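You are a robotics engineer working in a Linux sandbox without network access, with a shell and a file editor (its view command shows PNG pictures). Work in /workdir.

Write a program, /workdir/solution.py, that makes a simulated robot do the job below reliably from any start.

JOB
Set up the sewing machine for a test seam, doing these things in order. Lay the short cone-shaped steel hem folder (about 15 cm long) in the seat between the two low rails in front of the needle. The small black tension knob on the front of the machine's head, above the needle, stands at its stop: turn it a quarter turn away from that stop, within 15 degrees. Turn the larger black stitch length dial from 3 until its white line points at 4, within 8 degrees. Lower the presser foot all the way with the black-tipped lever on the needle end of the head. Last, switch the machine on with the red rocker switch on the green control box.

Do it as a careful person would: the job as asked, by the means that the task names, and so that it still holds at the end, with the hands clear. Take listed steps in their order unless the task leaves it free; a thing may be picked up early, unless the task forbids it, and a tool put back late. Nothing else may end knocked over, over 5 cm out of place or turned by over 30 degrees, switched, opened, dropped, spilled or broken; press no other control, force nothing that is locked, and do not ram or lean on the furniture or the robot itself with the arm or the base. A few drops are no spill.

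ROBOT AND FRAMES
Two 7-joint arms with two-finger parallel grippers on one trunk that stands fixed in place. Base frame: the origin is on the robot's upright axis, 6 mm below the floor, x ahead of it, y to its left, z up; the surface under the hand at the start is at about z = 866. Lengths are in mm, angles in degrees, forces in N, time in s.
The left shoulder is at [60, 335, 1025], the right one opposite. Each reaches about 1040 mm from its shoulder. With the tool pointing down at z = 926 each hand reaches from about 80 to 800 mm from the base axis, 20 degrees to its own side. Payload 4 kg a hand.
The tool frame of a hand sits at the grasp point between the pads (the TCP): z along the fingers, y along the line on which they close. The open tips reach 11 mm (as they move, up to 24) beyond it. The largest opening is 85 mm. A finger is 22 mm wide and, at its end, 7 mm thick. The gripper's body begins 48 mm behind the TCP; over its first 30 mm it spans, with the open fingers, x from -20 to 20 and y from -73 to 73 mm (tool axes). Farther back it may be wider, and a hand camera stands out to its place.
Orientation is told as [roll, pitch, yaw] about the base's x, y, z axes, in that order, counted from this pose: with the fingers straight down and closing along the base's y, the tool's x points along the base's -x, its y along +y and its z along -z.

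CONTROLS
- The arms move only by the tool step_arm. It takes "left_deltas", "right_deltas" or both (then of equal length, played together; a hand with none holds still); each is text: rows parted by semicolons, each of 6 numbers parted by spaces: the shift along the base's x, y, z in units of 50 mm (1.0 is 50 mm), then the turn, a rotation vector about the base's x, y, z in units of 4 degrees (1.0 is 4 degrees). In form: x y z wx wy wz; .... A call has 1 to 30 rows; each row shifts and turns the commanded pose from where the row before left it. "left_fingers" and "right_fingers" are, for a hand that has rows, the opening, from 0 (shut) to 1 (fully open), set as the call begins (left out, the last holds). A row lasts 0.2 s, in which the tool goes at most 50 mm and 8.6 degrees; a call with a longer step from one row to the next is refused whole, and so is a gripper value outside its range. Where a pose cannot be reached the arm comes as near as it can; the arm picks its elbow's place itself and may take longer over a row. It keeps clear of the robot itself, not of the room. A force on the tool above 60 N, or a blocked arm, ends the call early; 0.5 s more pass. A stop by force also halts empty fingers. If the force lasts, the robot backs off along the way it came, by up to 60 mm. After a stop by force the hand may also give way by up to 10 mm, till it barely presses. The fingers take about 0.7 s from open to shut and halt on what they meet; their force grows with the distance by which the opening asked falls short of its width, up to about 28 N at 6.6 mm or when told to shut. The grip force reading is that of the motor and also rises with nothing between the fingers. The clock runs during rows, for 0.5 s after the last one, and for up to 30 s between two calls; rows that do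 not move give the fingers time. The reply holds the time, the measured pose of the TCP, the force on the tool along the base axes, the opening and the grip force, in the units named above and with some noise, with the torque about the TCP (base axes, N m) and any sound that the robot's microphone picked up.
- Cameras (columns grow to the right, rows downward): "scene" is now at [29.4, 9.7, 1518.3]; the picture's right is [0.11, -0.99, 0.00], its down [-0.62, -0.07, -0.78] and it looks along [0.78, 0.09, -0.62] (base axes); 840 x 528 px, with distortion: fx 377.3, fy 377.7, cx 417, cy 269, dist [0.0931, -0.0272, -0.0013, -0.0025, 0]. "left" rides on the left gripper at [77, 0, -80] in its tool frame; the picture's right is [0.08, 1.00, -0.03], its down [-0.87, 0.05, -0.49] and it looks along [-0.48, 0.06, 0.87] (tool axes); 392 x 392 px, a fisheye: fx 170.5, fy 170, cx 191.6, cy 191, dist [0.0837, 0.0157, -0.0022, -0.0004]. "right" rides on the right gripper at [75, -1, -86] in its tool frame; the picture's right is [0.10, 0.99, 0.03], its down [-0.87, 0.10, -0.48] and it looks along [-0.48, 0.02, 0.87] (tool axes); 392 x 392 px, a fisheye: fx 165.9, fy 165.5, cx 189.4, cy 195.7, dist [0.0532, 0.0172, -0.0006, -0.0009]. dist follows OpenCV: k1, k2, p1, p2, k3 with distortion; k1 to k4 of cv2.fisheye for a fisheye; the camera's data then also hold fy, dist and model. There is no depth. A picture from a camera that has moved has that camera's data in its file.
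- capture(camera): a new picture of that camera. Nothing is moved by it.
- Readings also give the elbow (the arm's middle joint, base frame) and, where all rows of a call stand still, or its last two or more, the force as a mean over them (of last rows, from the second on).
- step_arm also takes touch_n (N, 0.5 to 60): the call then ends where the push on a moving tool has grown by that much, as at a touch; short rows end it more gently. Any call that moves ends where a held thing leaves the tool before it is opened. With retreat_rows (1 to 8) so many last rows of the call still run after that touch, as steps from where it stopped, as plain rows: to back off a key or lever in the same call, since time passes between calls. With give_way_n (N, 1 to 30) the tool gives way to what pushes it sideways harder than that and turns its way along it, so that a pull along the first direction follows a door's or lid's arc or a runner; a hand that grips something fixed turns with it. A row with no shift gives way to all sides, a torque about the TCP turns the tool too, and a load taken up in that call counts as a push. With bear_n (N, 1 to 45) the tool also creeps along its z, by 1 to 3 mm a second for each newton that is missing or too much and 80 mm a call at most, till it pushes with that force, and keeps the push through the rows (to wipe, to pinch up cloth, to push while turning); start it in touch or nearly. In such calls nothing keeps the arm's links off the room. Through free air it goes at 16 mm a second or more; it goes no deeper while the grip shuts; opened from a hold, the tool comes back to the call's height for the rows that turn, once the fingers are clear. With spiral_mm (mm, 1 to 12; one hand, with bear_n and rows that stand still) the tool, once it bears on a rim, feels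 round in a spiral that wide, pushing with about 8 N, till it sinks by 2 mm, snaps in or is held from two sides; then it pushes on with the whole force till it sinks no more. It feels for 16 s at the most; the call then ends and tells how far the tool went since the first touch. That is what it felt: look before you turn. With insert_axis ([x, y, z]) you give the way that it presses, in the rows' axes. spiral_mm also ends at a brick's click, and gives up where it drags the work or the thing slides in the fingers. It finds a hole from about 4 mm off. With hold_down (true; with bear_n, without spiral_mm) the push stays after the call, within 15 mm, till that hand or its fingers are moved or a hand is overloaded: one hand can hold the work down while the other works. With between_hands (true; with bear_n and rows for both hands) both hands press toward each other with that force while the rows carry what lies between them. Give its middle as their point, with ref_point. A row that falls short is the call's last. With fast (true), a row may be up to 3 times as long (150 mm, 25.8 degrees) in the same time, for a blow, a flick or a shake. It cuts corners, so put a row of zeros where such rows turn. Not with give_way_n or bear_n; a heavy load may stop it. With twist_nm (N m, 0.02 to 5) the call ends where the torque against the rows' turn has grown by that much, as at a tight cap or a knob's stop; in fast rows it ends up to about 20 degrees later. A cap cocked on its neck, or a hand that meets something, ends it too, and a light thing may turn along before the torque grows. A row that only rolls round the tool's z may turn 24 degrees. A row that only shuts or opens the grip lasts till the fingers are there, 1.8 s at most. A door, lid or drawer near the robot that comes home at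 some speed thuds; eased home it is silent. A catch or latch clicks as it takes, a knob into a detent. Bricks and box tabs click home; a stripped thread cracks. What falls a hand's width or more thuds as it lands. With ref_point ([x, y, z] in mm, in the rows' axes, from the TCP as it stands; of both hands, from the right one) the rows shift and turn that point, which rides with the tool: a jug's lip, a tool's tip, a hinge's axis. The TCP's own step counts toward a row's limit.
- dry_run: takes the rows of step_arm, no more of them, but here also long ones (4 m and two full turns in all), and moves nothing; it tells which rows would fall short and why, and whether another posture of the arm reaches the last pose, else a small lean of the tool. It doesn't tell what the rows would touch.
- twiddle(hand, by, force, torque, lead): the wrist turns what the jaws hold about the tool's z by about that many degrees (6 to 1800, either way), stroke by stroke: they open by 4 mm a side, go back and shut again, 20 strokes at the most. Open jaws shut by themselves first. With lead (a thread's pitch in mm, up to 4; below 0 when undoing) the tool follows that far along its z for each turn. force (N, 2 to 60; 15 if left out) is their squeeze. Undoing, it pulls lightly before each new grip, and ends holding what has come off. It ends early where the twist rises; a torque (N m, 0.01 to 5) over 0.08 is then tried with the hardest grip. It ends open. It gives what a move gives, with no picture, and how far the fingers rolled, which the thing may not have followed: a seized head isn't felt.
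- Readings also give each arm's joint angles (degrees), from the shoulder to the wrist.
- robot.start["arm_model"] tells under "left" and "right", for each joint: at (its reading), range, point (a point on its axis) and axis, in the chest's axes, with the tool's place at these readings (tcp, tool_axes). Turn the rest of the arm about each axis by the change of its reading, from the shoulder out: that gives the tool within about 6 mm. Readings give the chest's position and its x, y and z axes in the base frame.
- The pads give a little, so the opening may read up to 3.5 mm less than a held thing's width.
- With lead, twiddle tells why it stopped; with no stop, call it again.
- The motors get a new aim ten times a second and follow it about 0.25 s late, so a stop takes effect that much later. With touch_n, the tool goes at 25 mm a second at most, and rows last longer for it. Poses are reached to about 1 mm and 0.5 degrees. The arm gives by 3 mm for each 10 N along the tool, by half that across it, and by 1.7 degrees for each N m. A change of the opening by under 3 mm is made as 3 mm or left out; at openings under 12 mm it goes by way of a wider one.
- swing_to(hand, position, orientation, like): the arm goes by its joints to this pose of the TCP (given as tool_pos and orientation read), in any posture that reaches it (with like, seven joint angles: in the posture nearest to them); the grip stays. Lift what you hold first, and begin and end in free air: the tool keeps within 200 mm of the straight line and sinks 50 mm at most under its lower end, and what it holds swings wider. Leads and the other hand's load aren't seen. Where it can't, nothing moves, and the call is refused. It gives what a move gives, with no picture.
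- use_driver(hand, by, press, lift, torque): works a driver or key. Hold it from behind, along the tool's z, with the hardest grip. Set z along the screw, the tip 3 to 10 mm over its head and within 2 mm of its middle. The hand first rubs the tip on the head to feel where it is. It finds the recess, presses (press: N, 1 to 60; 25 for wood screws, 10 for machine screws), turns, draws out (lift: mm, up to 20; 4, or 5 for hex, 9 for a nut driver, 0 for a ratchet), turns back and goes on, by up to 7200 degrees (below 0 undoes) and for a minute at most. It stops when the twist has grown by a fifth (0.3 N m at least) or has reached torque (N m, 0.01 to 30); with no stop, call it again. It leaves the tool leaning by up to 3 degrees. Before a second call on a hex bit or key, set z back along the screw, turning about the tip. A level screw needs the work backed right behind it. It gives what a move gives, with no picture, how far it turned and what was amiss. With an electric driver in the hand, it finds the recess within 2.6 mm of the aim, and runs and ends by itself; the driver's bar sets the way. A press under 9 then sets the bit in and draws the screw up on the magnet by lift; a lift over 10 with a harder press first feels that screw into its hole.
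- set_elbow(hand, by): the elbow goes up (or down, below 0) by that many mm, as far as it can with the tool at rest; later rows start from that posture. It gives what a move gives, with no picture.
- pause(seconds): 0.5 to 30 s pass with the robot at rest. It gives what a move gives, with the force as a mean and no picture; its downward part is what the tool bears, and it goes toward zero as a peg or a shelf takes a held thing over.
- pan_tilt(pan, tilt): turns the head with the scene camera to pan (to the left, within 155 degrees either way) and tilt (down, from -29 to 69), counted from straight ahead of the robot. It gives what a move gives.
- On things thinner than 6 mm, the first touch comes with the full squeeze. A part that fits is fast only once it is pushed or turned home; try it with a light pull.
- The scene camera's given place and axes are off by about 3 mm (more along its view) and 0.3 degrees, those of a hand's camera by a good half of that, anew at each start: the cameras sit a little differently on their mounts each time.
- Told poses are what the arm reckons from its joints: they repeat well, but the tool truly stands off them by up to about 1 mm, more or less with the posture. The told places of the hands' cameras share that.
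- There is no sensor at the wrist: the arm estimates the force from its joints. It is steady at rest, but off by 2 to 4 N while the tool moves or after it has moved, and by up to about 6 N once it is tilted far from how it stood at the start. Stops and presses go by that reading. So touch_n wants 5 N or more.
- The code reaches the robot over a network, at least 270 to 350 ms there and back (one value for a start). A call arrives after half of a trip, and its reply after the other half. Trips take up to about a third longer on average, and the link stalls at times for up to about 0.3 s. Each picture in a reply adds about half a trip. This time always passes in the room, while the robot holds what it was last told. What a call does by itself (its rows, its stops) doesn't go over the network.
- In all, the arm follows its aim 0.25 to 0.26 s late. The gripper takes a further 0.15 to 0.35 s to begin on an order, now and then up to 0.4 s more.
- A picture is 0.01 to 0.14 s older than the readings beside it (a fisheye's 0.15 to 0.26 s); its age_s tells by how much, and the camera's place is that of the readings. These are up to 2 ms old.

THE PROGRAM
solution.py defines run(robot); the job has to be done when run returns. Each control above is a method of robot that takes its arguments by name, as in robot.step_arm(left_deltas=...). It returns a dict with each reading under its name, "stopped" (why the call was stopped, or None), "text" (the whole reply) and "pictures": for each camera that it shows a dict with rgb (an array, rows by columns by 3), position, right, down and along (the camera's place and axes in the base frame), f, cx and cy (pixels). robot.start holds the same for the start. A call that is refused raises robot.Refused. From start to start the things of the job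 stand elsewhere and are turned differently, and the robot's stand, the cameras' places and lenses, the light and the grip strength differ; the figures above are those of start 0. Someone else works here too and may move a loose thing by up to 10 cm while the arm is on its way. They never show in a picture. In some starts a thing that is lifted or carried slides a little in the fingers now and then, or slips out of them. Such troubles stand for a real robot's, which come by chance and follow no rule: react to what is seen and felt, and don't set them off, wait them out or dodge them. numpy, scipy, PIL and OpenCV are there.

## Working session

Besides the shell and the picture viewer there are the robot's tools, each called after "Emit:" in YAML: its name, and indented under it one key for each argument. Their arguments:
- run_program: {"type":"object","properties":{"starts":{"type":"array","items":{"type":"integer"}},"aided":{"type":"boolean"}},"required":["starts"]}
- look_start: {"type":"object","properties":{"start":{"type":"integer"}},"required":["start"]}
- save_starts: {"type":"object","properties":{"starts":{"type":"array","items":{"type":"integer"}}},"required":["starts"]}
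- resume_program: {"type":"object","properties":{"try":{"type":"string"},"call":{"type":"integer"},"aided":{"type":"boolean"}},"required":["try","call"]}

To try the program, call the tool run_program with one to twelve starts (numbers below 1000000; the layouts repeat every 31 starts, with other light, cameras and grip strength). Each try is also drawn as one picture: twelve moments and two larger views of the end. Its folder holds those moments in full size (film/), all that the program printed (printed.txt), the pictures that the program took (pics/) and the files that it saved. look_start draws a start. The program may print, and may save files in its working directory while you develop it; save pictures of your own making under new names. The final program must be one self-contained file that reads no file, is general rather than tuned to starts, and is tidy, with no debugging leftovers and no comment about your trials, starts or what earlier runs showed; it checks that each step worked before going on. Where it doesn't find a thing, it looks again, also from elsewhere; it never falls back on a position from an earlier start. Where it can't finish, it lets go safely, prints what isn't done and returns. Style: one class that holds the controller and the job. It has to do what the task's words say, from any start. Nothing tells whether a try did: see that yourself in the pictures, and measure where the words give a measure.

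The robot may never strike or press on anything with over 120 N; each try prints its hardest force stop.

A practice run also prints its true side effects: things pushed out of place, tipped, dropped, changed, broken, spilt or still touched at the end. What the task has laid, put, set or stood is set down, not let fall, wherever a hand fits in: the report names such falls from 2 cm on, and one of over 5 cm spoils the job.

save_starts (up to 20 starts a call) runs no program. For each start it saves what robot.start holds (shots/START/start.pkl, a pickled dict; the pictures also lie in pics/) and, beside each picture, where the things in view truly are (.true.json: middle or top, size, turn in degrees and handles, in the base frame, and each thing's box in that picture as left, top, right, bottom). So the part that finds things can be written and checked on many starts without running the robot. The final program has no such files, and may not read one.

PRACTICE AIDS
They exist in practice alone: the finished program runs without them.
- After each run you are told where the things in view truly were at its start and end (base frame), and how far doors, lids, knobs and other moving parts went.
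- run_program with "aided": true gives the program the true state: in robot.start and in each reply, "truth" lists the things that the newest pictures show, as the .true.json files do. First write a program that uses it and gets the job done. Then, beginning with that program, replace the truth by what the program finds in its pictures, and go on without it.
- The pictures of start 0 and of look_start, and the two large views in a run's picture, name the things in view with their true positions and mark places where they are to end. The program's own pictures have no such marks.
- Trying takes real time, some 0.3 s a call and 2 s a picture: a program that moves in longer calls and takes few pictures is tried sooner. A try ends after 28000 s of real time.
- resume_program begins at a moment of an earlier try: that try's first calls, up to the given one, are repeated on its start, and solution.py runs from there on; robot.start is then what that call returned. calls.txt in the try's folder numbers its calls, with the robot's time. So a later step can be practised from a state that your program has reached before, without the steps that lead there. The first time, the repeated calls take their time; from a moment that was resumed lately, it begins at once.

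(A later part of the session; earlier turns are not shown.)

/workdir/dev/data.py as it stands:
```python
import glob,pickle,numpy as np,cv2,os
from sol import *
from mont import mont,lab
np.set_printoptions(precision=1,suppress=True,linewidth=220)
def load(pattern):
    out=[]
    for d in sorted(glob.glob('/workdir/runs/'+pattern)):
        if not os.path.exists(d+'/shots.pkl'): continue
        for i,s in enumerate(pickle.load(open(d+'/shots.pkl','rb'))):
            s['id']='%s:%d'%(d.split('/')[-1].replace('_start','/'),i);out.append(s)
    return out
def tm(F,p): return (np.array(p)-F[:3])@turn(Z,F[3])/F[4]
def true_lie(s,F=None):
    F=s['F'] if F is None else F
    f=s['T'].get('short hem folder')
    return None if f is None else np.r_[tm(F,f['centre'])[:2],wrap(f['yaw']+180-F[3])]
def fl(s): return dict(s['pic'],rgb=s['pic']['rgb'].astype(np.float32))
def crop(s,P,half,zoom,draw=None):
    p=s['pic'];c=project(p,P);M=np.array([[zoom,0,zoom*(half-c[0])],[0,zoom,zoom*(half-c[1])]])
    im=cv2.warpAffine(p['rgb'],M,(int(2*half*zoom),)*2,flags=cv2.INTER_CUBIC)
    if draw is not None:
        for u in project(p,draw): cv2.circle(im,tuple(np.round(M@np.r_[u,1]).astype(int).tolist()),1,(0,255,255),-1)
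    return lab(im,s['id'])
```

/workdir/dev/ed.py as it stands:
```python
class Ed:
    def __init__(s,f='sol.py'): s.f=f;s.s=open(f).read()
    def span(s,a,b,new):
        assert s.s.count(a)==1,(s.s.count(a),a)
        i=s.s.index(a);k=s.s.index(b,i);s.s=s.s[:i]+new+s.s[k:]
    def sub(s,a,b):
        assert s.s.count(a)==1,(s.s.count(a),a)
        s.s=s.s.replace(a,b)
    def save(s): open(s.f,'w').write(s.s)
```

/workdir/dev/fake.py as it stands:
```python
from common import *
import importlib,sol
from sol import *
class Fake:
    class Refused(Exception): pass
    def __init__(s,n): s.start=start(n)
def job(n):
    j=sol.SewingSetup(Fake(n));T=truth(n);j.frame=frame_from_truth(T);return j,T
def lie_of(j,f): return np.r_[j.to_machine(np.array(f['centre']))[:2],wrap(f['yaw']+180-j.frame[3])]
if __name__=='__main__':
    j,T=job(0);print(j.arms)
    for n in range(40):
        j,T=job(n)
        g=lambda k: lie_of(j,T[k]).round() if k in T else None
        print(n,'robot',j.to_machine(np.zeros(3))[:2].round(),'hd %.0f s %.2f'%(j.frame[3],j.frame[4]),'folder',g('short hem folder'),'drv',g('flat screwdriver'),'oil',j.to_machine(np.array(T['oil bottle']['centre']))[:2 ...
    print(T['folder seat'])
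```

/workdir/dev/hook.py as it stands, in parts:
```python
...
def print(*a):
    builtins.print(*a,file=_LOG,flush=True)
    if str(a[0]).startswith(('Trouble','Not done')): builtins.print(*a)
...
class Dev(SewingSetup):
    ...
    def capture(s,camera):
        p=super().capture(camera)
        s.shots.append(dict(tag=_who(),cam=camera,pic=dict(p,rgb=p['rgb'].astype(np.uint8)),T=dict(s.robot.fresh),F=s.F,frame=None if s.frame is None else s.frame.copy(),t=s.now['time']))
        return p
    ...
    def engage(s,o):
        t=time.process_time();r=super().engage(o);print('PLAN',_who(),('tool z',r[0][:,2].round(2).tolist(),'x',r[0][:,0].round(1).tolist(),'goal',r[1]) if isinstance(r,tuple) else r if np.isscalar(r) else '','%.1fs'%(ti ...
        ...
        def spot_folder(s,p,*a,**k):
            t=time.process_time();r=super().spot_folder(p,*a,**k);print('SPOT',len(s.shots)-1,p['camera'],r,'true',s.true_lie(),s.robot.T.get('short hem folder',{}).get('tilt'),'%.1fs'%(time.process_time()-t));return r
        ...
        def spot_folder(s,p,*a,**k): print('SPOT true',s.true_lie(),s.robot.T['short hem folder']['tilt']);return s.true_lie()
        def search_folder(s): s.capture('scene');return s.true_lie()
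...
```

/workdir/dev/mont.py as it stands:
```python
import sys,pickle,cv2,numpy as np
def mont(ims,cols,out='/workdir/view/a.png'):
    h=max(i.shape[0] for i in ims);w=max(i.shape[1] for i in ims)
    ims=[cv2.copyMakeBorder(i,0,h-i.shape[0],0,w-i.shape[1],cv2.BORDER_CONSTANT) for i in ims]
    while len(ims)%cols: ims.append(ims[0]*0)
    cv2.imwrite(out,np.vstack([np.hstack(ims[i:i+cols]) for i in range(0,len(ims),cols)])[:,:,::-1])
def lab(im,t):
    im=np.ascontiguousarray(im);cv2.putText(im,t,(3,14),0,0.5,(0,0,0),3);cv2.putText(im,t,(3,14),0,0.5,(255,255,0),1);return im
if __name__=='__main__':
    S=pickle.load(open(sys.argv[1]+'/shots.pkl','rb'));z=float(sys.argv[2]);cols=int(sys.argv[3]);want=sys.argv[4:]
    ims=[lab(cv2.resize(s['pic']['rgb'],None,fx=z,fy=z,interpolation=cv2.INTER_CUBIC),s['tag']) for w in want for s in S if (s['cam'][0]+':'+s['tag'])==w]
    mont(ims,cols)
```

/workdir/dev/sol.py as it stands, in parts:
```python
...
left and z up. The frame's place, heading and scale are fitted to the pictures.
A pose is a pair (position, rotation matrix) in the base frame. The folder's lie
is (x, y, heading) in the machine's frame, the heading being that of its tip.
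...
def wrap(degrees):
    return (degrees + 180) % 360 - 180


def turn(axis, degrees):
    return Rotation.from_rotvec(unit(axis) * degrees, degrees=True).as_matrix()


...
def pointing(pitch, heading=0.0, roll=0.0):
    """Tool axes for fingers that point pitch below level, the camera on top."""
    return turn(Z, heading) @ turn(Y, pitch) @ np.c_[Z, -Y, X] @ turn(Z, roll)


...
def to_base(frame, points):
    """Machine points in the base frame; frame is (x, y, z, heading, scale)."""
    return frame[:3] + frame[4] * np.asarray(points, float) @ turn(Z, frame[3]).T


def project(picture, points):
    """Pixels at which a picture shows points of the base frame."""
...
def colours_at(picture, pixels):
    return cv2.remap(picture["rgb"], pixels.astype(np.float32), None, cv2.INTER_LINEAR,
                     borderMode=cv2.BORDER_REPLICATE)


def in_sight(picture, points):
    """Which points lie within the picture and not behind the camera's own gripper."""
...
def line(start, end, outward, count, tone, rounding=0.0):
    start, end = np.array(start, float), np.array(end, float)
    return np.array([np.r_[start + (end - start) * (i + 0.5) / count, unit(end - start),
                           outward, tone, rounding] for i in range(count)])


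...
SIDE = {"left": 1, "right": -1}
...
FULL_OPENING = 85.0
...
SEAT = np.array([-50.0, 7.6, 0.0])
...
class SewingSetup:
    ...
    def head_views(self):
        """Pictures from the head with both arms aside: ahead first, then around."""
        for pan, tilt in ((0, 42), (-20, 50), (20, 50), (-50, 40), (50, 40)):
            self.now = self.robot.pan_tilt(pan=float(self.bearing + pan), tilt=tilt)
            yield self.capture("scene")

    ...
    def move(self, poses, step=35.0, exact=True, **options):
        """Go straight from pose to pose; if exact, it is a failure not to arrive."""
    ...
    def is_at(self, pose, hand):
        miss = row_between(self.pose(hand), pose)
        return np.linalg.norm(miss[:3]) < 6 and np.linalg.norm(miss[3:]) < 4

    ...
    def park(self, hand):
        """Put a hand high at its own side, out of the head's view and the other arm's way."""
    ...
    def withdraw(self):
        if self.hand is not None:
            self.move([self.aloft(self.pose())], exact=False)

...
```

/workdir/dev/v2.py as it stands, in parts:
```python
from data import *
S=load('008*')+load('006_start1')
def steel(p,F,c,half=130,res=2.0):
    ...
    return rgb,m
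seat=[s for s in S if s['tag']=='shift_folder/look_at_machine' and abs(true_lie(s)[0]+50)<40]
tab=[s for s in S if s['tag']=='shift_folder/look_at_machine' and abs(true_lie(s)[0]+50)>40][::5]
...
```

View /workdir/view/a.png

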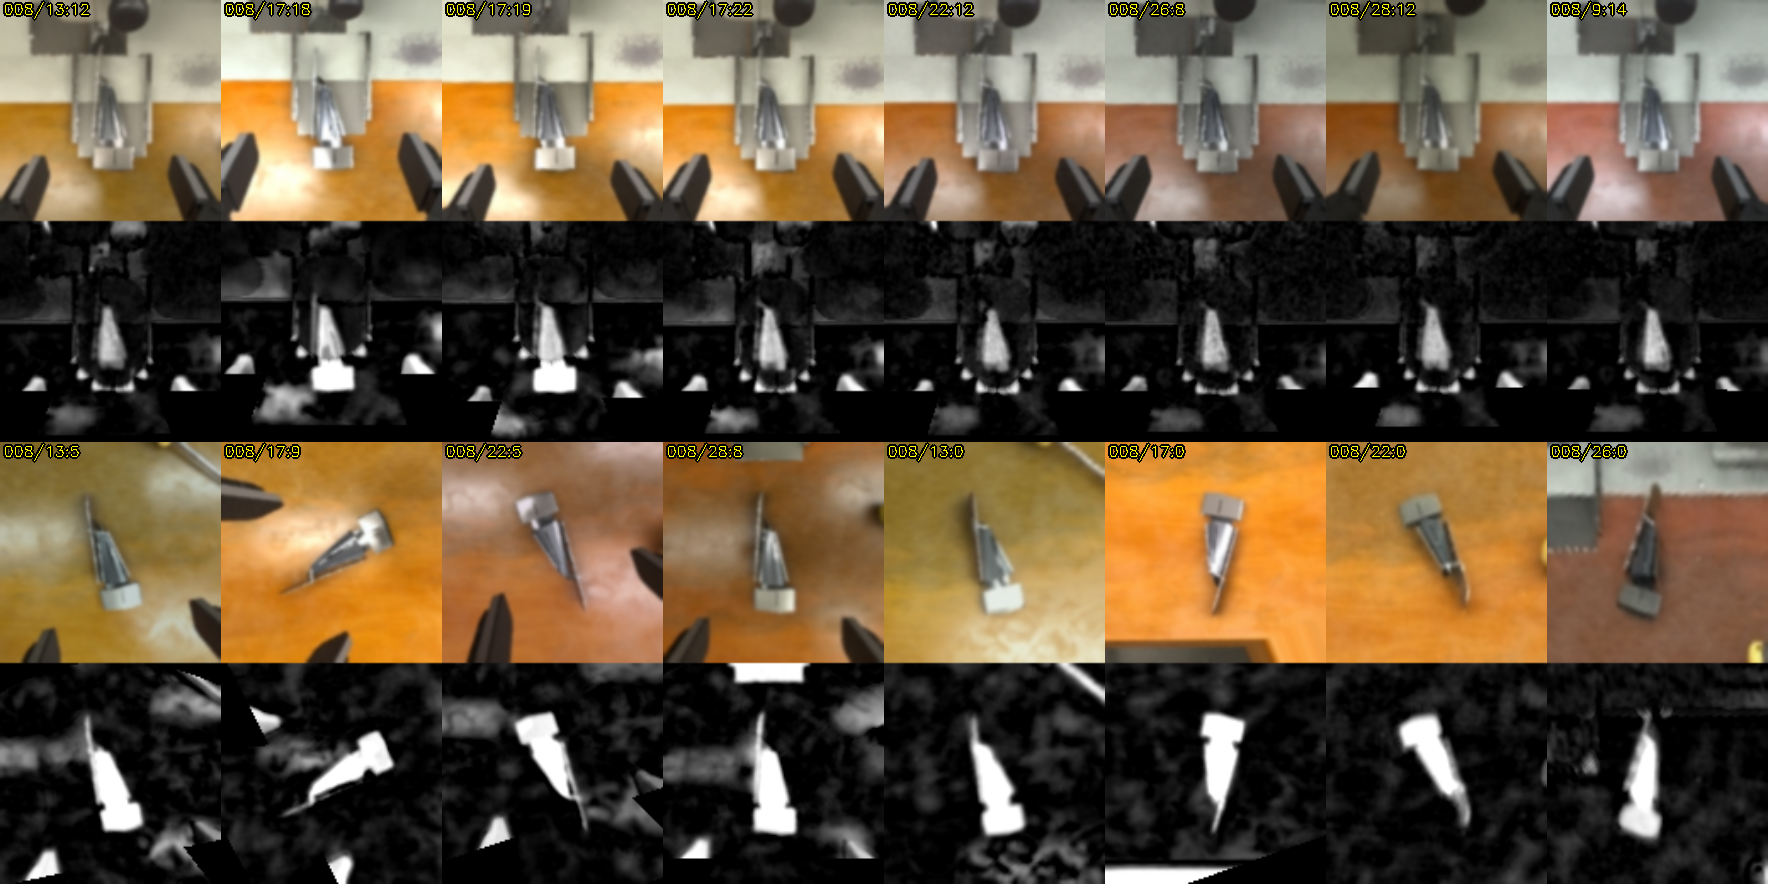

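```bash
cd /workdir/dev && cat > v3.py <<'EOF'
from data import *
S=load('008*')+load('006_start1')
def steel(p,F,lie,z,res=1.0):
    U,V=np.meshgrid(np.arange(60,-60,-res),np.arange(100,-100,-res))
    P=to_base(F,np.stack([V,U,U*0+z],-1)@turn(Z,lie[2]).T+[lie[0],lie[1],0])
    rgb=cv2.GaussianBlur(colours_at(p,project(p,P)),(0,0),1.0);seen=in_sight(p,P)
    w=(rgb[...,0]-rgb[...,2])/(rgb.sum(-1)+60)
    bg=cv2.morphologyEx(cv2.GaussianBlur(w,(0,0),2),cv2.MORPH_CLOSE,cv2.getStructuringElement(cv2.MORPH_ELLIPSE,(55,55)))
    w0=np.percentile(w[seen],1)
    return rgb,np.clip((bg-w)/(np.maximum(bg-w0,0)*0.7+0.03),0,1)*seen
seat=[s for s in S if s['tag']=='shift_folder/look_at_machine' and abs(true_lie(s)[0]+50)<10]
tab=[s for s in S if s['tag']=='shift_folder/look_at_machine' and abs(true_lie(s)[0]+50)>40]
def side(s):
    l=true_lie(s);return ((tm(s['F'],s['pic']['position'])-[l[0],l[1],0])@turn(Z,l[2]))
print([side(s).round() for s in tab[::3]])
ims=[]
for grp in ([s for s in tab if side(s)[0]>0],[s for s in tab if side(s)[0]<0],seat):
    R=[steel(fl(s),s['F'],true_lie(s),7) for s in grp];print(len(R))
    for a in (np.mean([r[0] for r in R],0),np.dstack([np.mean([r[1] for r in R],0)*255]*3)):
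        im=cv2.resize(a[15:185,25:95].astype(np.uint8),None,fx=4,fy=4,interpolation=cv2.INTER_CUBIC);ov=im.copy()
        for g in range(-80,81,10): cv2.line(ov,(0,(85-g)*4+2),(999,(85-g)*4+2),(0,255,255));cv2.putText(im,str(g),(0,(85-g)*4+6),0,0.4,(0,255,255))
        for g in range(-30,31,10): cv2.line(ov,((35-g)*4+2,0),((35-g)*4+2,999),(0,255,255));cv2.putText(im,str(g),((35-g)*4-8,12),0,0.4,(0,255,255))
        ims.append(cv2.addWeighted(im,0.75,ov,0.25,0))
mont(ims,6)
EOF
python3 v3.py
```

```text
[array([ 50.,   8., 182.]), array([-101.,    4.,  185.]), array([-44.,  76., 190.]), array([-55.,   5., 205.]), array([-53.,   7., 201.]), array([ 46.,   9., 180.]), array([ 67., -31., 194.]), array([-56.,   2., 203.]), array([ 56.,   8., 170.]), array([ 51.,  21., 212.]), array([-51.,   8., 196.])]
14
19
7
```

View /workdir/view/a.png

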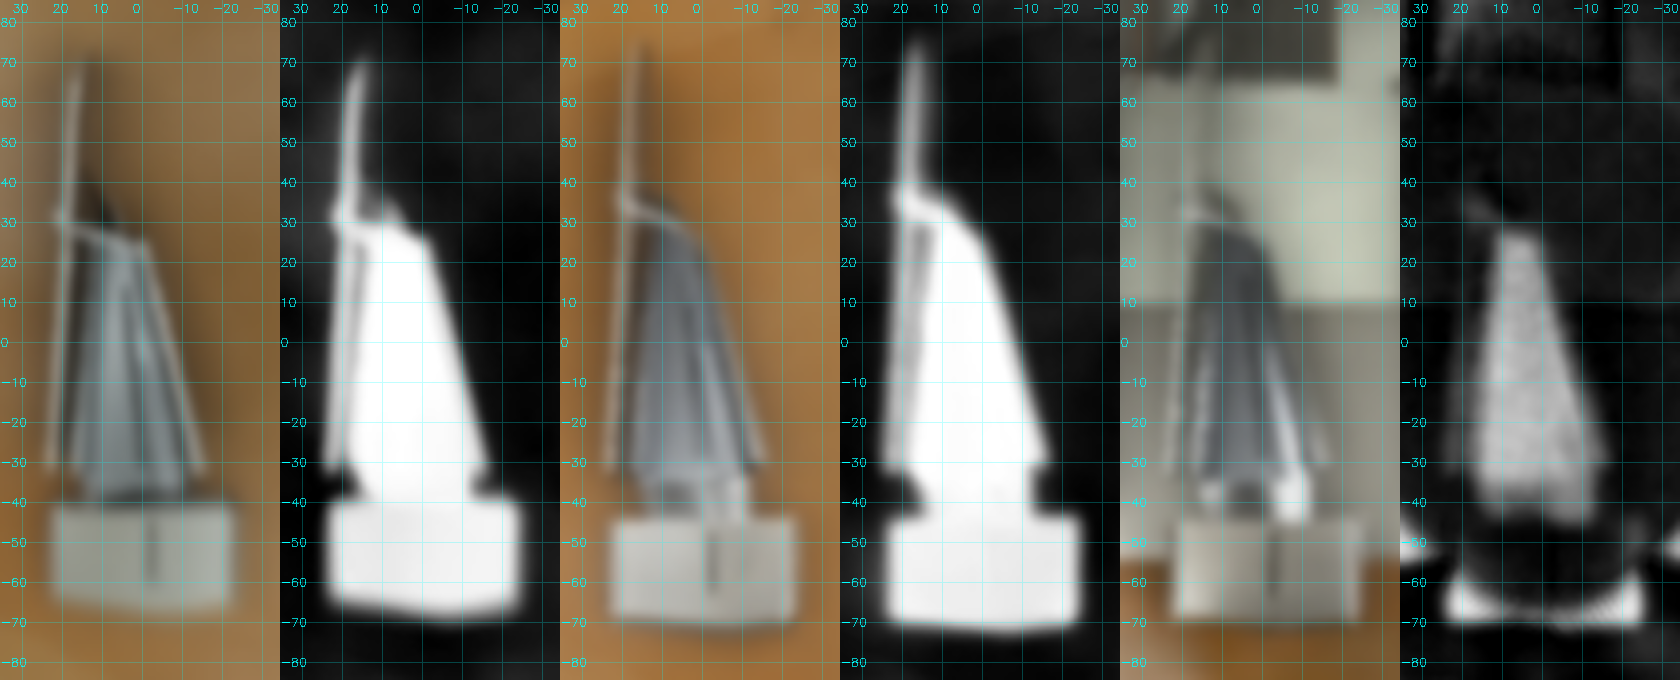

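```bash
cd /workdir/dev && python3 - <<'EOF'
from ed import Ed
e=Ed()
e.sub('''CARRY_HEIGHT = 38.0
''','''CARRY_HEIGHT = 38.0
# Plan outlines, tip toward +x. On wood all of the folder shows, on the grey bed only its cone.
FOLDER_SHAPE = np.array([(-70, 23), (-42, 23), (-42, 14), (-33, 17), (-33, 23), (36, 20), (70, 17), (38, 17),
                         (34, 7), (26, -1), (-31, -16), (-33, -12), (-42, -12), (-42, -24), (-71, -24)])
CONE_SHAPE = np.array([(-38, 16), (0, 14), (28, 11), (27, 1), (-27, -13), (-41, -11)])
CELL = 2.0  # mm to a pixel of a plan view


def steel_map(picture, cells):
    """A plan view of narrow things that are bluer than their ground, from 0 to 1."""
    rgb = cv2.GaussianBlur(colours_at(picture, project(picture, cells)), (0, 0), 0.8)
    seen = in_sight(picture, cells)
    warmth = (rgb[..., 0] - rgb[..., 2]) / (rgb.sum(-1) + 60)
    disc = cv2.getStructuringElement(cv2.MORPH_ELLIPSE, (27, 27))
    ground = cv2.morphologyEx(cv2.GaussianBlur(warmth, (0, 0), 1), cv2.MORPH_CLOSE, disc)
    span = 0.7 * np.maximum(ground - np.percentile(warmth, 1), 0) + 0.03
    return (np.clip((ground - warmth) / span, 0, 1) * seen).astype(np.float32)


def likeness(steel, shape, heading):
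    """For each cell of a steel map, the correlation with a shape that lies there at a heading."""
    drawn = np.zeros((87 * 4, 87 * 4), np.float32)
    cv2.fillPoly(drawn, [np.int32(shape @ turn(Z, heading)[:2, :2].T * 4 / CELL + 87 * 2)], 1)
    drawn = cv2.GaussianBlur(cv2.resize(drawn, (87, 87), interpolation=cv2.INTER_AREA), (0, 0), 0.8)
    window = np.minimum(12 * cv2.GaussianBlur(drawn, (0, 0), 3), 1)
    window /= window.sum()
    drawn -= (drawn * window).sum()
    spread = cv2.filter2D(steel ** 2, -1, window) - cv2.filter2D(steel, -1, window) ** 2
    return cv2.filter2D(steel, -1, drawn * window) / np.sqrt((spread + 0.005) * (drawn ** 2 * window).sum())
''')
e.sub('''    def best_angle(self''','''    def spot_folder(self, picture, near, reach):
        """How the folder lies, if a picture shows it within reach of a place; else None."""
        steps = np.arange(-reach - 80, reach + 81, CELL)
        x, y = np.meshgrid(near[0] + steps, near[1] + steps)
        steel = steel_map(picture, to_base(self.frame, np.dstack([x, y, np.full_like(x, 5)])))
        within = (np.hypot(x - near[0], y - near[1]) < reach) & (x < 0)
        finds = []
        for shape, where in ((FOLDER_SHAPE, within), (CONE_SHAPE, within & (x > -100))):
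            def find(heading):
                scores = likeness(steel, shape, heading) * where
                return scores.max(), x.flat[scores.argmax()], y.flat[scores.argmax()], wrap(heading)

            rough = max(map(find, range(0, 360, 6)))[3]
            finds.append(max(map(find, rough + np.arange(-5, 6))))
        self.finds = finds
        score, *lie = max(finds)
        return np.array(lie) if score > 0.8 else None

    def best_angle(self''')
e.save()
EOF
cat > ev.py <<'EOF'
from data import *
import sys,time
from fake import job
j,_=job(0)
S=[s for p in sys.argv[2:] for s in load(p)]
mode=sys.argv[1]
rows=[]
for s in S:
    l=true_lie(s)
    if l is None: continue
    j.frame=s['F']
    if mode=='scene' and s['tag'].endswith('head_views'): near,r=(-260,-50),300
    elif mode=='survey' and s['tag']=='find_machine': near,r=(-260,-50),300
    elif mode=='hand' and 'shift_folder' in s['tag'] and 'look_at' in s['tag']: near,r=l,150
    else: continue
    t=time.time();j.spot_folder(fl(s),near,r)
    o=[]
    for f in j.finds:
        d=np.array(f[1:])-l;d[2]=wrap(d[2]);d[:2]=(np.r_[d[:2],0]@turn(Z,l[2]))[:2]
        o.append('%.2f %s'%(f[0],d.round().astype(int).tolist() if np.abs(d).max()<15 else 'FALSE'))
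    print(s['id'],int(l[0]),*o,end=' | ')
print('%.1fs'%(time.time()-t))
EOF
python3 ev.py hand '008*' 006_start1 > o1.txt & python3 ev.py scene '008*' 006_start1;python3 ev.py survey '008*' 006_start1; wait; cat o1.txt
```

```text
008/13:0 -270 0.95 [3, -1, -2] 0.71 FALSE | 008/17:0 -397 0.96 [1, -5, -1] 0.63 FALSE | 008/22:0 -304 0.92 [0, 0, 3] 0.63 FALSE | 008/26:0 -114 0.89 [-1, 10, 5] 0.78 [12, 14, 6] | 008/28:0 -384 0.92 [1, 3, 3] 0.52 FALSE | 008/9:0 -131 0.89 [0, 0, 3] 0.71 FALSE | 006/1:0 -405 0.94 [4, -2, 1] 0.54 FALSE | 2.6s
008/13:1 -270 0.73 FALSE 0.78 FALSE | 008/13:2 -270 0.75 FALSE 0.76 FALSE | 008/13:3 -270 0.50 FALSE 0.58 FALSE | 008/17:1 -397 0.68 FALSE 0.68 FALSE | 008/17:2 -397 0.63 FALSE 0.66 FALSE | 008/17:3 -397 0.51 FALSE 0.66 FALSE | 008/22:1 -304 0.72 [-2, 1, 5] 0.57 FALSE | 008/22:2 -304 0.71 FALSE 0.71 FALSE | 008/22:3 -304 0.59 FALSE 0.53 FALSE | 008/26:1 -114 0.94 [0, 0, 0] 0.76 FALSE | 008/26:2 -114 0.92 [-1, 4, 3] 0.79 FALSE | 008/26:3 -114 0.71 [5, -3, -2] 0.71 FALSE | 008/28:1 -384 0.60 FALSE 0.57 FALSE | 008/28:2 -384 0.68 FALSE 0.74 FALSE | 008/28:3 -384 0.54 FALSE 0.68 FALSE | 008/9:1 -131 0.90 [1, 4, 3] 0.65 FALSE | 008/9:2 -131 0.92 [0, 0, 1] 0.72 FALSE | 008/9:3 -131 0.56 FALSE 0.63 FALSE | 006/1:1 -405 0.62 FALSE 0.67 FALSE | 006/1:2 -405 0.62 FALSE 0.70 FALSE | 006/1:3 -405 0.51 FALSE 0.63 FALSE | 2.7s
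008/13:5 -270 0.94 [2, 0, 0] 0.00 FALSE | 008/13:8 -200 0.92 [2, 0, -1] 0.46 FALSE | 008/13:9 -200 0.94 [0, -2, -1] 0.54 FALSE | 008/13:12 -49 0.61 [-2, -4, -2] 0.93 [2, -2, 0] | 008/17:5 -397 0.93 [0, 0, 0] -0.00 FALSE | 008/17:8 -327 0.92 [-1, -2, -2] 0.00 FALSE | 008/17:9 -327 0.88 [-1, -2, -1] -0.00 FALSE | 008/17:10 -244 0.95 [-1, -2, -2] 0.41 FALSE | 008/17:11 -244 0.89 [-2, -3, -2] 0.45 FALSE | 008/17:14 -198 0.94 [-2, 0, 1] 0.63 FALSE | 008/17:15 -198 0.94 [0, 2, 1] 0.52 FALSE | 008/17:18 -75 0.88 [2, 2, 2] 0.73 [12, 6, 9] | 008/17:19 -75 0.89 [0, 0, 1] 0.76 [6, 2, 1] | 008/17:22 -48 0.66 [-2, 0, 1] 0.91 [-2, 0, 0] | 008/22:5 -304 0.94 [-3, -1, 1] 0.00 FALSE | 008/22:8 -340 0.95 [0, 0, 1] 0.00 FALSE | 008/22:9 -340 0.94 [-2, -2, 1] 0.00 FALSE | 008/22:12 -52 0.63 [-4, -4, -1] 0.93 [-2, -2, 0] | 008/26:5 -114 0.94 [1, -2, 0] 0.70 FALSE | 008/26:8 -50 0.62 [-4, -2, -1] 0.93 [0, 0, 0] | 008/28:5 -384 0.92 [2, 1, 1] -0.00 FALSE | 008/28:8 -214 0.92 [0, 0, 1] 0.50 FALSE | 008/28:9 -214 0.91 [0, 0, 0] 0.55 FALSE | 008/28:12 -50 0.66 [-2, -2, -1] 0.92 [0, 0, 0] | 008/9:5 -131 0.91 [1, -1, 2] 0.64 FALSE | 008/9:6 -121 0.92 [-1, -2, 0] 0.64 FALSE | 008/9:7 -121 0.92 [3, 1, 1] 0.62 FALSE | 008/9:10 -227 0.92 [0, 2, 0] 0.00 FALSE | 008/9:11 -227 0.94 [-2, 0, -1] 0.54 FALSE | 008/9:14 -52 0.63 [-4, -2, -2] 0.94 [0, 2, 1] | 006/1:5 -405 0.96 [2, 0, 0] -0.00 FALSE | 006/1:8 -399 0.95 [2, 0, 1] -0.00 FALSE | 006/1:9 -399 0.96 [2, 0, 0] -0.00 FALSE | 006/1:12 -228 0.90 [4, 0, 1] 0.42 FALSE | 006/1:13 -228 0.90 [2, 0, 1] 0.43 FALSE | 006/1:16 -207 0.96 [2, 1, 1] 0.51 FALSE | 006/1:17 -207 0.95 [0, 0, 0] 0.51 FALSE | 006/1:20 -230 0.92 [0, 2, 2] 0.50 FALSE | 006/1:21 -230 0.94 [0, 2, 1] 0.53 FALSE | 006/1:24 -205 0.92 [0, 2, 2] 0.45 FALSE | 006/1:25 -205 0.93 [0, 2, 2] 0.51 FALSE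 | 006/1:28 -50 0.65 [-4, 0, -1] 0.92 [-2, 2, 0] | 1.3s
```

```bash
cd /workdir/dev && python3 - <<'EOF'
from ed import Ed
e=Ed()
e.sub('''    @staticmethod
    def is_seated(lie):''','''    def search_folder(self):
        """Look for the folder from the head, then from a hand over several parts of the table."""
        for picture in itertools.chain(self.head_views(3), self.table_views()):
            lie = self.spot_folder(picture, (-230, -50), 340)
            if lie is not None:
                return lie
        raise RuntimeError("the folder is not in sight")

    def table_views(self):
        for x, y in ((-140, 0), (-330, -60), (-180, -190), (-220, 130)):
            views = [(to_base(self.frame, [x, y, 190]), pointing(pitch, self.frame[3])) for pitch in (60, 80, 45)]
            self.move([self.engage([(rank, view, [view]) for rank, view in enumerate(views)])],
                      opening=FULL_OPENING)
            yield self.capture(self.hand)

    @staticmethod
    def is_seated(lie):''')
e.span("    def head_views(self):","            self.sightings = []",'''    def head_views(self, count):
        """Pictures from the head with both arms aside: ahead first, then around."""
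        self.withdraw()
        for hand in sorted(set(SIDE) - self.parked, key=lambda hand: SIDE[hand] * self.bearing):
            self.park(hand)
        for pan, tilt in ((0, 42), (-20, 50), (20, 50), (-50, 40), (50, 40))[:count]:
            self.now = self.robot.pan_tilt(pan=float(self.bearing + pan), tilt=tilt)
            yield self.capture("scene")

    def find_machine(self):
        """Find the machine from the head, then measure its distance and size from a hand."""
        for picture in self.head_views(5):
''')
e.sub("        self.holds_folder = False\n        self.frame = None","        self.parked = set()\n        self.holds_folder = False\n        self.frame = None")
e.sub('''            return False
        return self.is_at(pose, hand)
''','''            return False
        self.parked.discard(hand)
        return self.is_at(pose, hand)
''')
e.sub('''                self.hand = None if hand == self.hand else self.hand
''','''                self.parked.add(hand)
                self.hand = None if hand == self.hand else self.hand
''')
e.save()
EOF
cat > odd.py <<'EOF'

_Dev=Dev
class Dev(_Dev):
    n=0
    def carry_folder(s,lie,goal,hold):
        if goal is SEAT and s.n<9:
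            if s.n==0: s.rng=np.random.default_rng(int(abs(s.F[0])))
            goal=SEAT+([-s.rng.uniform(12,22),s.rng.uniform(-14,14),s.rng.uniform(-8,8)] if s.n%3==0 else [-s.rng.uniform(0,60),s.rng.uniform(-50,30),s.rng.uniform(-25,25)]);s.n+=1
        return super().carry_folder(lie,goal,hold)
    def is_seated(s,lie): return s.n>=9 and super().is_seated(lie)
    def spot_folder(s,p,*a):
        r=super().spot_folder(p,*a)
        return s.true_lie() if r is None else r
    def turn_knob(s): pass
    set_dial=lower_foot=switch_on=turn_knob
EOF
cd ..; cat dev/sol.py dev/hook.py dev/odd.py > solution.py
```

```text
(no output)
```

Emit:
run_program:
  starts: [5,7,30,19]
  aided: true

```text
start 5: the program ran to its end; ended at 607 s after 280 calls; force stops 0; side effects: none; picture: runs/009_start5/film.png
truly, at the start (base frame, mm): short hem folder middle [374.0, -4.0, 874.0], turned 152.0 degrees; folder seat top [729.0, 145.0, 866.0], turned -92.0 degrees; thread tension knob middle [766.0, 135.0, 979.0], turned to 0.0 degrees (shut 0.0, open 180.0); stitch length dial middle [747.0, -101.0, 988.0], turned to 40.0 degrees (shut 0.0, open 120.0); presser foot lever middle [802.0, 206.0, 1012.0], turned to 59.2 degrees (shut 0.0, open 60.0); power switch middle [715.0, -236.0, 910.0], turned to -12.0 degrees (shut -12.0, open 12.0); flat screwdriver middle [538.0, -157.0, 879.0], turned -65.0 degrees; canvas test swatch middle [679.0, 411.0, 866.0], its own corners [[581.0, 448.0, 865.0], [581.0, 381.0, 865.0], [777.0, 379.0, 865.0], [777.0, 445.0, 865.0]], 100% lying open; lid middle [636.0, -418.0, 990.0], turned 65.0 degrees
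truly, at the end (base frame, mm): short hem folder middle [725.0, 146.0, 875.0], turned 178.0 degrees; folder seat top [729.0, 145.0, 866.0], turned -92.0 degrees; thread tension knob middle [766.0, 135.0, 979.0], turned to 0.0 degrees (shut 0.0, open 180.0); stitch length dial middle [747.0, -101.0, 988.0], turned to 40.0 degrees (shut 0.0, open 120.0); presser foot lever middle [802.0, 206.0, 1012.0], turned to 59.2 degrees (shut 0.0, open 60.0); power switch middle [715.0, -236.0, 910.0], turned to -12.0 degrees (shut -12.0, open 12.0); thread take-up lever middle [777.0, 152.0, 1041.0], turned to 0.0 degrees (shut 0.0, open 56.0); presser foot middle [834.0, 153.0, 913.0], slid to 11.6 (shut 0.0, open 14.0); bobbin winder lever middle [812.0, -68.0, 1104.0], turned to 36.0 degrees (shut 36.0, open -14.0); reverse lever middle [735.0, -86.0, 931.0], turned to -0.0 degrees (shut 0.0, open 22.0); bobbin slide plate middle [825.0, 209.0, 865.0], slid to 0.0 (shut 0.0, open 80.0); canvas test swatch middle [679.0, 411.0, 866.0], its own corners [[581.0, 448.0, 865.0], [581.0, 381.0, 865.0], [777.0, 379.0, 865.0], [777.0, 445.0, 865.0]], 100% lying open; flat screwdriver middle [538.0, -157.0, 879.0], turned -65.0 degrees; handwheel middle [810.0, -213.0, 1044.0], turned to 0.0 degrees (shut 0.0, open 360.0); lid middle [636.0, -418.0, 990.0], turned 65.0 degrees
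truly, parts that move: thread tension knob turns from 0 (shut) to 180 (open) degrees: 0 at the start, 0 to 0 on the way, 0 at the end; stitch length dial turns from 0 (shut) to 120 (open) degrees: 40 at the start, 40 to 40 on the way, 40 at the end; presser foot lever turns from 0 (shut) to 60 (open) degrees: 59.2 at the start, 59.2 to 59.2 on the way, 59.2 at the end; power switch turns from -12 (shut) to 12 (open) degrees: -12 at the start, -12 to -12 on the way, -12 at the end; bobbin winder lever turns from 36 (shut) to -14 (open) degrees: 36 at the start, 36 to 36 on the way, 36 at the end; reverse lever turns from 0 (shut) to 22 (open) degrees: -0 at the start, -0 to -0 on the way, -0 at the end; presser foot slides from 0 (shut) to 14 (open) mm: 11.6 at the start, 11.6 to 11.6 on the way, 11.6 at the end; bobbin slide plate slides from 0 (shut) to 80 (open) mm: 0 at the start, 0 to 0 on the way, 0 at the end
Trouble while trying to lay the hem folder in its seat: the folder does not lie between the rails

start 7: the program ran to its end; ended at 1191 s after 546 calls; force stops 0; side effects: none; picture: runs/009_start7/film.png
truly, at the start (base frame, mm): short hem folder middle [538.0, 193.0, 868.0], turned -160.0 degrees; folder seat top [789.0, 243.0, 860.0], turned -96.0 degrees; thread tension knob middle [826.0, 231.0, 972.0], turned to 0.0 degrees (shut 0.0, open 180.0); stitch length dial middle [790.0, -2.0, 982.0], turned to 40.0 degrees (shut 0.0, open 120.0); presser foot lever middle [867.0, 298.0, 1005.0], turned to 60.0 degrees (shut 0.0, open 60.0); power switch middle [748.0, -132.0, 904.0], turned to -12.0 degrees (shut -12.0, open 12.0); flat screwdriver middle [600.0, -49.0, 873.0], turned -131.0 degrees
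truly, at the end (base frame, mm): short hem folder middle [769.0, 256.0, 869.0], turned 160.0 degrees; folder seat top [789.0, 243.0, 860.0], turned -96.0 degrees; thread tension knob middle [826.0, 231.0, 972.0], turned to 0.0 degrees (shut 0.0, open 180.0); stitch length dial middle [790.0, -2.0, 982.0], turned to 40.0 degrees (shut 0.0, open 120.0); presser foot lever middle [867.0, 298.0, 1005.0], turned to 60.0 degrees (shut 0.0, open 60.0); power switch middle [748.0, -132.0, 904.0], turned to -12.0 degrees (shut -12.0, open 12.0); thread take-up lever middle [838.0, 246.0, 1034.0], turned to 0.0 degrees (shut 0.0, open 56.0); presser foot middle [894.0, 243.0, 907.0], slid to 11.6 (shut 0.0, open 14.0); canvas test swatch middle [760.0, 510.0, 860.0], its own corners [[665.0, 553.0, 859.0], [661.0, 487.0, 859.0], [855.0, 471.0, 860.0], [859.0, 536.0, 859.0]], 100% lying open; bobbin slide plate middle [889.0, 299.0, 860.0], slid to 0.0 (shut 0.0, open 80.0); bobbin winder lever middle [856.0, 27.0, 1096.0], turned to 36.0 degrees (shut 36.0, open -14.0); reverse lever middle [779.0, 15.0, 924.0], turned to -0.0 degrees (shut 0.0, open 22.0); flat screwdriver middle [600.0, -49.0, 873.0], turned -131.0 degrees
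truly, parts that move: thread tension knob turns from 0 (shut) to 180 (open) degrees: 0 at the start, 0 to 0 on the way, 0 at the end; stitch length dial turns from 0 (shut) to 120 (open) degrees: 40 at the start, 40 to 40 on the way, 40 at the end; presser foot lever turns from 0 (shut) to 60 (open) degrees: 60 at the start, 60 to 60 on the way, 60 at the end; power switch turns from -12 (shut) to 12 (open) degrees: -12 at the start, -12 to -12 on the way, -12 at the end; bobbin winder lever turns from 36 (shut) to -14 (open) degrees: 36 at the start, 36 to 36 on the way, 36 at the end; reverse lever turns from 0 (shut) to 22 (open) degrees: -0 at the start, -0 to -0 on the way, -0 at the end; presser foot slides from 0 (shut) to 14 (open) mm: 11.6 at the start, 11.6 to 11.6 on the way, 11.6 at the end; bobbin slide plate slides from 0 (shut) to 80 (open) mm: 0 at the start, 0 to 0 on the way, 0 at the end
Trouble while trying to lay the hem folder in its seat: the folder does not lie between the rails
Trouble while trying to lay the hem folder in its seat: the folder does not lie between the rails
Trouble while trying to lay the hem folder in its seat: the folder does not lie between the rails
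Not done: lay the hem folder in its seat; turn the tension knob; set the stitch length dial to 4; lower the presser foot; switch the machine on

start 30: the program ran to its end; ended at 481 s after 219 calls; force stops 0; side effects: none; picture: runs/009_start30/film.png
truly, at the start (base frame, mm): short hem folder middle [322.0, 19.0, 931.0], turned -179.0 degrees; folder seat top [631.0, 138.0, 922.0], turned -87.0 degrees; thread tension knob middle [672.0, 132.0, 1043.0], turned to 0.0 degrees (shut 0.0, open 180.0); stitch length dial middle [676.0, -121.0, 1053.0], turned to 40.0 degrees (shut 0.0, open 120.0); presser foot lever middle [703.0, 211.0, 1078.0], turned to 58.7 degrees (shut 0.0, open 60.0); power switch middle [655.0, -267.0, 970.0], turned to -12.0 degrees (shut -12.0, open 12.0); flat screwdriver middle [447.0, -147.0, 937.0], turned -49.0 degrees; bobbin winder lever middle [741.0, -79.0, 1176.0], turned to 36.0 degrees (shut 36.0, open -14.0); reverse lever middle [661.0, -106.0, 991.0], turned to -0.0 degrees (shut 0.0, open 22.0); handwheel middle [754.0, -233.0, 1113.0], turned to 0.0 degrees (shut 0.0, open 360.0)
truly, at the end (base frame, mm): short hem folder middle [627.0, 139.0, 932.0], turned -176.0 degrees; folder seat top [631.0, 138.0, 922.0], turned -87.0 degrees; thread tension knob middle [672.0, 132.0, 1043.0], turned to 0.0 degrees (shut 0.0, open 180.0); stitch length dial middle [676.0, -121.0, 1053.0], turned to 40.0 degrees (shut 0.0, open 120.0); presser foot lever middle [703.0, 211.0, 1078.0], turned to 58.7 degrees (shut 0.0, open 60.0); power switch middle [655.0, -267.0, 970.0], turned to -12.0 degrees (shut -12.0, open 12.0); bobbin winder lever middle [741.0, -79.0, 1176.0], turned to 36.0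 degrees (shut 36.0, open -14.0); presser foot middle [742.0, 157.0, 972.0], slid to 12.2 (shut 0.0, open 15.0); reverse lever middle [661.0, -106.0, 991.0], turned to -0.0 degrees (shut 0.0, open 22.0); flat screwdriver middle [447.0, -147.0, 937.0], turned -49.0 degrees; bobbin slide plate middle [727.0, 216.0, 922.0], slid to 0.0 (shut 0.0, open 86.0); canvas test swatch middle [552.0, 416.0, 922.0], its own corners [[444.0, 446.0, 921.0], [451.0, 374.0, 921.0], [660.0, 392.0, 922.0], [652.0, 462.0, 921.0]], 100% lying open; cut tape length middle [530.0, -525.0, 921.0], its own corners [[555.0, -388.0, 921.0], [489.0, -392.0, 921.0], [505.0, -663.0, 921.0], [571.0, -659.0, 921.0]], 100% lying open
truly, parts that move: thread tension knob turns from 0 (shut) to 180 (open) degrees: 0 at the start, 0 to 0 on the way, 0 at the end; stitch length dial turns from 0 (shut) to 120 (open) degrees: 40 at the start, 40 to 40 on the way, 40 at the end; presser foot lever turns from 0 (shut) to 60 (open) degrees: 58.7 at the start, 58.7 to 58.7 on the way, 58.7 at the end; power switch turns from -12 (shut) to 12 (open) degrees: -12 at the start, -12 to -12 on the way, -12 at the end; bobbin winder lever turns from 36 (shut) to -14 (open) degrees: 36 at the start, 36 to 36 on the way, 36 at the end; reverse lever turns from 0 (shut) to 22 (open) degrees: -0 at the start, -0 to -0 on the way, -0 at the end; handwheel turns from 0 (shut) to 360 (open) degrees: 0 at the start, 0 to 0 on the way, 0 at the end; presser foot slides from 0 (shut) to 15 (open) mm: 12.2 at the start, 12.2 to 12.2 on the way, 12.2 at the end
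Trouble while trying to lay the hem folder in its seat: the folder does not lie between the rails

start 19: the program ran to its end; ended at 532 s after 250 calls; force stops 0; side effects: none; picture: runs/009_start19/film.png
truly, at the start (base frame, mm): short hem folder middle [428.0, -41.0, 913.0], turned 144.0 degrees; folder seat top [617.0, 16.0, 905.0], turned -91.0 degrees; thread tension knob middle [656.0, 7.0, 1023.0], turned to 0.0 degrees (shut 0.0, open 180.0); stitch length dial middle [640.0, -240.0, 1033.0], turned to 40.0 degrees (shut 0.0, open 120.0); presser foot lever middle [692.0, 81.0, 1057.0], turned to 59.0 degrees (shut 0.0, open 60.0); power switch middle [608.0, -381.0, 951.0], turned to -12.0 degrees (shut -12.0, open 12.0); flat screwdriver middle [538.0, -235.0, 919.0], turned -126.0 degrees; bobbin winder lever middle [707.0, -204.0, 1153.0], turned to 36.0 degrees (shut 36.0, open -14.0); reverse lever middle [627.0, -224.0, 972.0], turned to -0.0 degrees (shut 0.0, open 22.0); canvas test swatch middle [561.0, 293.0, 905.0], its own corners [[457.0, 329.0, 904.0], [459.0, 259.0, 904.0], [664.0, 260.0, 905.0], [662.0, 330.0, 904.0]], 100% lying open; handwheel middle [708.0, -355.0, 1091.0], turned to 0.0 degrees (shut 0.0, open 360.0); lid middle [726.0, 262.0, 1035.0], turned 105.0 degrees; presser foot middle [726.0, 26.0, 954.0], slid to 12.0 (shut 0.0, open 14.0)
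truly, at the end (base frame, mm): short hem folder middle [612.0, 16.0, 915.0], turned -180.0 degrees; folder seat top [617.0, 16.0, 905.0], turned -91.0 degrees; thread tension knob middle [656.0, 7.0, 1023.0], turned to 0.0 degrees (shut 0.0, open 180.0); stitch length dial middle [640.0, -240.0, 1033.0], turned to 40.0 degrees (shut 0.0, open 120.0); presser foot lever middle [692.0, 81.0, 1057.0], turned to 59.0 degrees (shut 0.0, open 60.0); power switch middle [608.0, -381.0, 951.0], turned to -12.0 degrees (shut -12.0, open 12.0); presser foot middle [726.0, 26.0, 954.0], slid to 12.0 (shut 0.0, open 14.0); bobbin winder lever middle [707.0, -204.0, 1153.0], turned to 36.0 degrees (shut 36.0, open -14.0); reverse lever middle [627.0, -224.0, 972.0], turned to -0.0 degrees (shut 0.0, open 22.0); flat screwdriver middle [538.0, -235.0, 919.0], turned -126.0 degrees; bobbin slide plate middle [716.0, 84.0, 905.0], slid to 0.0 (shut 0.0, open 84.0); canvas test swatch middle [561.0, 293.0, 905.0], its own corners [[457.0, 329.0, 904.0], [459.0, 259.0, 904.0], [664.0, 260.0, 905.0], [662.0, 330.0, 904.0]], 100% lying open; lid middle [726.0, 262.0, 1035.0], turned 105.0 degrees; cut tape length middle [467.0, -623.0, 904.0], its own corners [[502.0, -491.0, 904.0], [438.0, -490.0, 904.0], [433.0, -755.0, 904.0], [497.0, -756.0, 904.0]], 100% lying open; oil bottle middle [726.0, 262.0, 971.0], turned 105.0 degrees; sew button middle [608.0, -440.0, 953.0], slid to -0.0 (shut 0.0, open 5.0)
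truly, parts that move: thread tension knob turns from 0 (shut) to 180 (open) degrees: 0 at the start, 0 to 0 on the way, 0 at the end; stitch length dial turns from 0 (shut) to 120 (open) degrees: 40 at the start, 40 to 40 on the way, 40 at the end; presser foot lever turns from 0 (shut) to 60 (open) degrees: 59 at the start, 59 to 59 on the way, 59 at the end; power switch turns from -12 (shut) to 12 (open) degrees: -12 at the start, -12 to -12 on the way, -12 at the end; bobbin winder lever turns from 36 (shut) to -14 (open) degrees: 36 at the start, 36 to 36 on the way, 36 at the end; reverse lever turns from 0 (shut) to 22 (open) degrees: -0 at the start, -0 to -0 on the way, -0 at the end; handwheel turns from 0 (shut) to 360 (open) degrees: 0 at the start, 0 to 0 on the way, 0 at the end; presser foot slides from 0 (shut) to 14 (open) mm: 12 at the start, 12 to 12 on the way, 12 at the end
Trouble while trying to lay the hem folder in its seat: the folder does not lie between the rails
```

```bash
cd /workdir/dev && grep -E "SPOT|pick_folder" ../runs/009_start7/log.txt | sed 's/q \[.*ez[0-9]*//' | cut -c1-130 | awk 'NR>150 && NR<162'; grep -h SPOT ../runs/009*/log.txt | grep None | awk '{$1="";$2="";$3="";$NF="";print}' | uniq | head -30; python3 - <<'EOF'
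from ed import Ed
e=Ed('ev.py')
e.sub("    t=time.time();","    key=(s['id'].split(':')[0],*l.round())\n    if key in rows: continue\n    rows.append(key)\n    t=time.time();")
e.sub("print(s['id'],int(l[0]),*o,end=' | ')","print(s['id'],l.round().astype(int).tolist(),s['T']['short hem folder']['tilt'],*o) if max(j.finds)[0]<0.86 else None")
e.save()
EOF
python3 ev.py hand 009_start5 009_start7 > o1.txt & python3 ev.py hand 009_start30 009_start19; wait; cat o1.txt
```

```text
  t732 l shift_folder/pick_folder/shift [-94.1  30.5  23.2] F3 w 56.0  STOP stopped in row 9 (left hand): the force on the tool ch
  t733 l shift_folder/pick_folder/shift [-94.2  30.2  26.5] F2 w 56.0   EXTRA {'stops so far': 11}
  t740 l shift_folder/pick_folder/grip [-93.8  33.1  28.1] F2 w 44.0   EXTRA {'stops so far': 11}
  t742 l shift_folder/pick_folder/shift [-93.3  33.5  28.9] F2 w 43.5  STOP stopped in row 4 (left hand): the arm was blocked (han
SPOT 44 left [-65.7  18.6 -13. ] true [-64.6  21.5 -10.6] 0 1.3s
SPOT 45 left [-65.7  20.6 -11. ] true [-64.6  21.5 -10.6] 0 1.3s
  t765 l shift_folder/pick_folder/move [-93.4  30.8  49.7] F2 w 56.0   EXTRA {'stops so far': 12}
  t767 l shift_folder/pick_folder/move [-94.2  31.8  30.5] F3 w 56.0   EXTRA {'stops so far': 12}
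  t769 l shift_folder/pick_folder/shift [-93.7  32.3  23.4] F4 w 56.0  STOP stopped in row 10 (left hand): the force on the tool c
  t770 l shift_folder/pick_folder/shift [-94.1  32.   26.8] F3 w 56.0   EXTRA {'stops so far': 12}
  t777 l shift_folder/pick_folder/grip [-93.7  33.8  27.6] F2 w 44.0   EXTRA {'stops so far': 12}
   None true [-58.6 -18. 1.1] 0 
   None true [-107.7 -13.2 -36.9] 4 
   None true [-63.7 22.6 -7.6] 0 
   None true [-64.5 21.5 -10.6] 0 
009/30:10 [-62, 22, -20] 15 0.85 [-3, -3, -5] 0.70 [8, 1, 3]
009/19:24 [-59, -19, 1] 0 0.81 [-2, 0, 2] 0.84 [4, 2, 0]
1.7s
009/7:8 [-63, -19, -4] 0 0.85 [0, -2, -1] 0.82 [4, 2, 2]
009/7:25 [-64, 22, -8] 0 0.86 [0, 0, 1] 0.82 [4, 1, 3]
1.4s
```

```bash
cd /workdir/dev && grep -n -m1 -B12 -A4 "blocked" ../runs/009_start7/log.txt | sed 's/q \[.*ez[0-9]*//; s/shift_folder.//' | cut -c1-260; grep -c blocked ../runs/009*/log.txt; python3 - <<'EOF'
from data import *
S={s['id']:s for s in load('009*')}
mont([crop(S[k],np.array(S[k]['T']['short hem folder']['centre']),70,2.6) for k in ('009/7:25','009/7:44','009/30:10','009/19:24')],4)
EOF
```

```text
153-SPOT 19 left [-64.   19.6 -12. ] true [-63.4  19.7 -12.6] 0 1.3s
154-  t305 l engage/engage/withdraw/move [-207.    28.7  235.9] F2 w 84.8   
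155-  t306 l engage/engage/swing [-205.9   40.   236.4] F2 w 84.8   
156-PLAN ('tool z', [0.57, 0.0, -0.82], 'x', [0.8, 0.0, 0.6], 'goal', array([-50. ,   7.6,   0. ])) 0.2s
157-  t309 l move [-134.4   39.3   87.3] F1 w 84.8   
158-ALIGN 20 left True 40 0.7s [832.5 229.5 859.7  -6.4] 0.995 err [-0.9 -0.6  1. ] [-1.5 -0.4  0.9] [-1.9 -0.2  1. ]
159-SPOT 20 left [-64.   17.6 -14. ] true [-63.4  19.7 -12.6] 0 1.4s
160-  t313 l pick_folder/move [-91.1  29.1  49. ] F2 w 56.0   
161-  t315 l pick_folder/move [-91.6  29.9  30.9] F1 w 56.0   
162-  t318 l pick_folder/shift [-91.5  30.4  22.9] F2 w 56.0  STOP stopped in row 10 (left hand): the force on the tool changed by as much as was asked; the commanded pose now l 
163-  t319 l pick_folder/shift [-91.5  30.3  26.3] F2 w 56.0   
164-  t325 l pick_folder/grip [-90.9  33.2  27.7] F2 w 45.1   
165:  t327 l pick_folder/shift [-90.   33.7  28.8] F4 w 44.8  STOP stopped in row 4 (left hand): the arm was blocked (hand on something outside); the commanded pose is now the m EXTRA {'stops so far': 1}
166-  t329 l release_folder/grip [-90.   33.7  28.8] F4 w 44.8   EXTRA {'stops so far': 1}
167-  t331 l release_folder/shift [-90.   33.5  28.7] F3 w 44.8  STOP stopped in row 5 (left hand): the force on the tool changed by as much as was asked; the commanded pose now li EXTRA {'stops so far': 1}
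168-  t333 l release_folder/grip [-90.9  33.4  28.5] F3 w 55.2   EXTRA {'stops so far': 1}
169-  t334 l release_folder/shift [-90.8  33.4  53.5] F2 w 55.2   EXTRA {'stops so far': 1}
../runs/009_start19/log.txt:0
../runs/009_start30/log.txt:0
../runs/009_start5/log.txt:4
../runs/009_start7/log.txt:23
```

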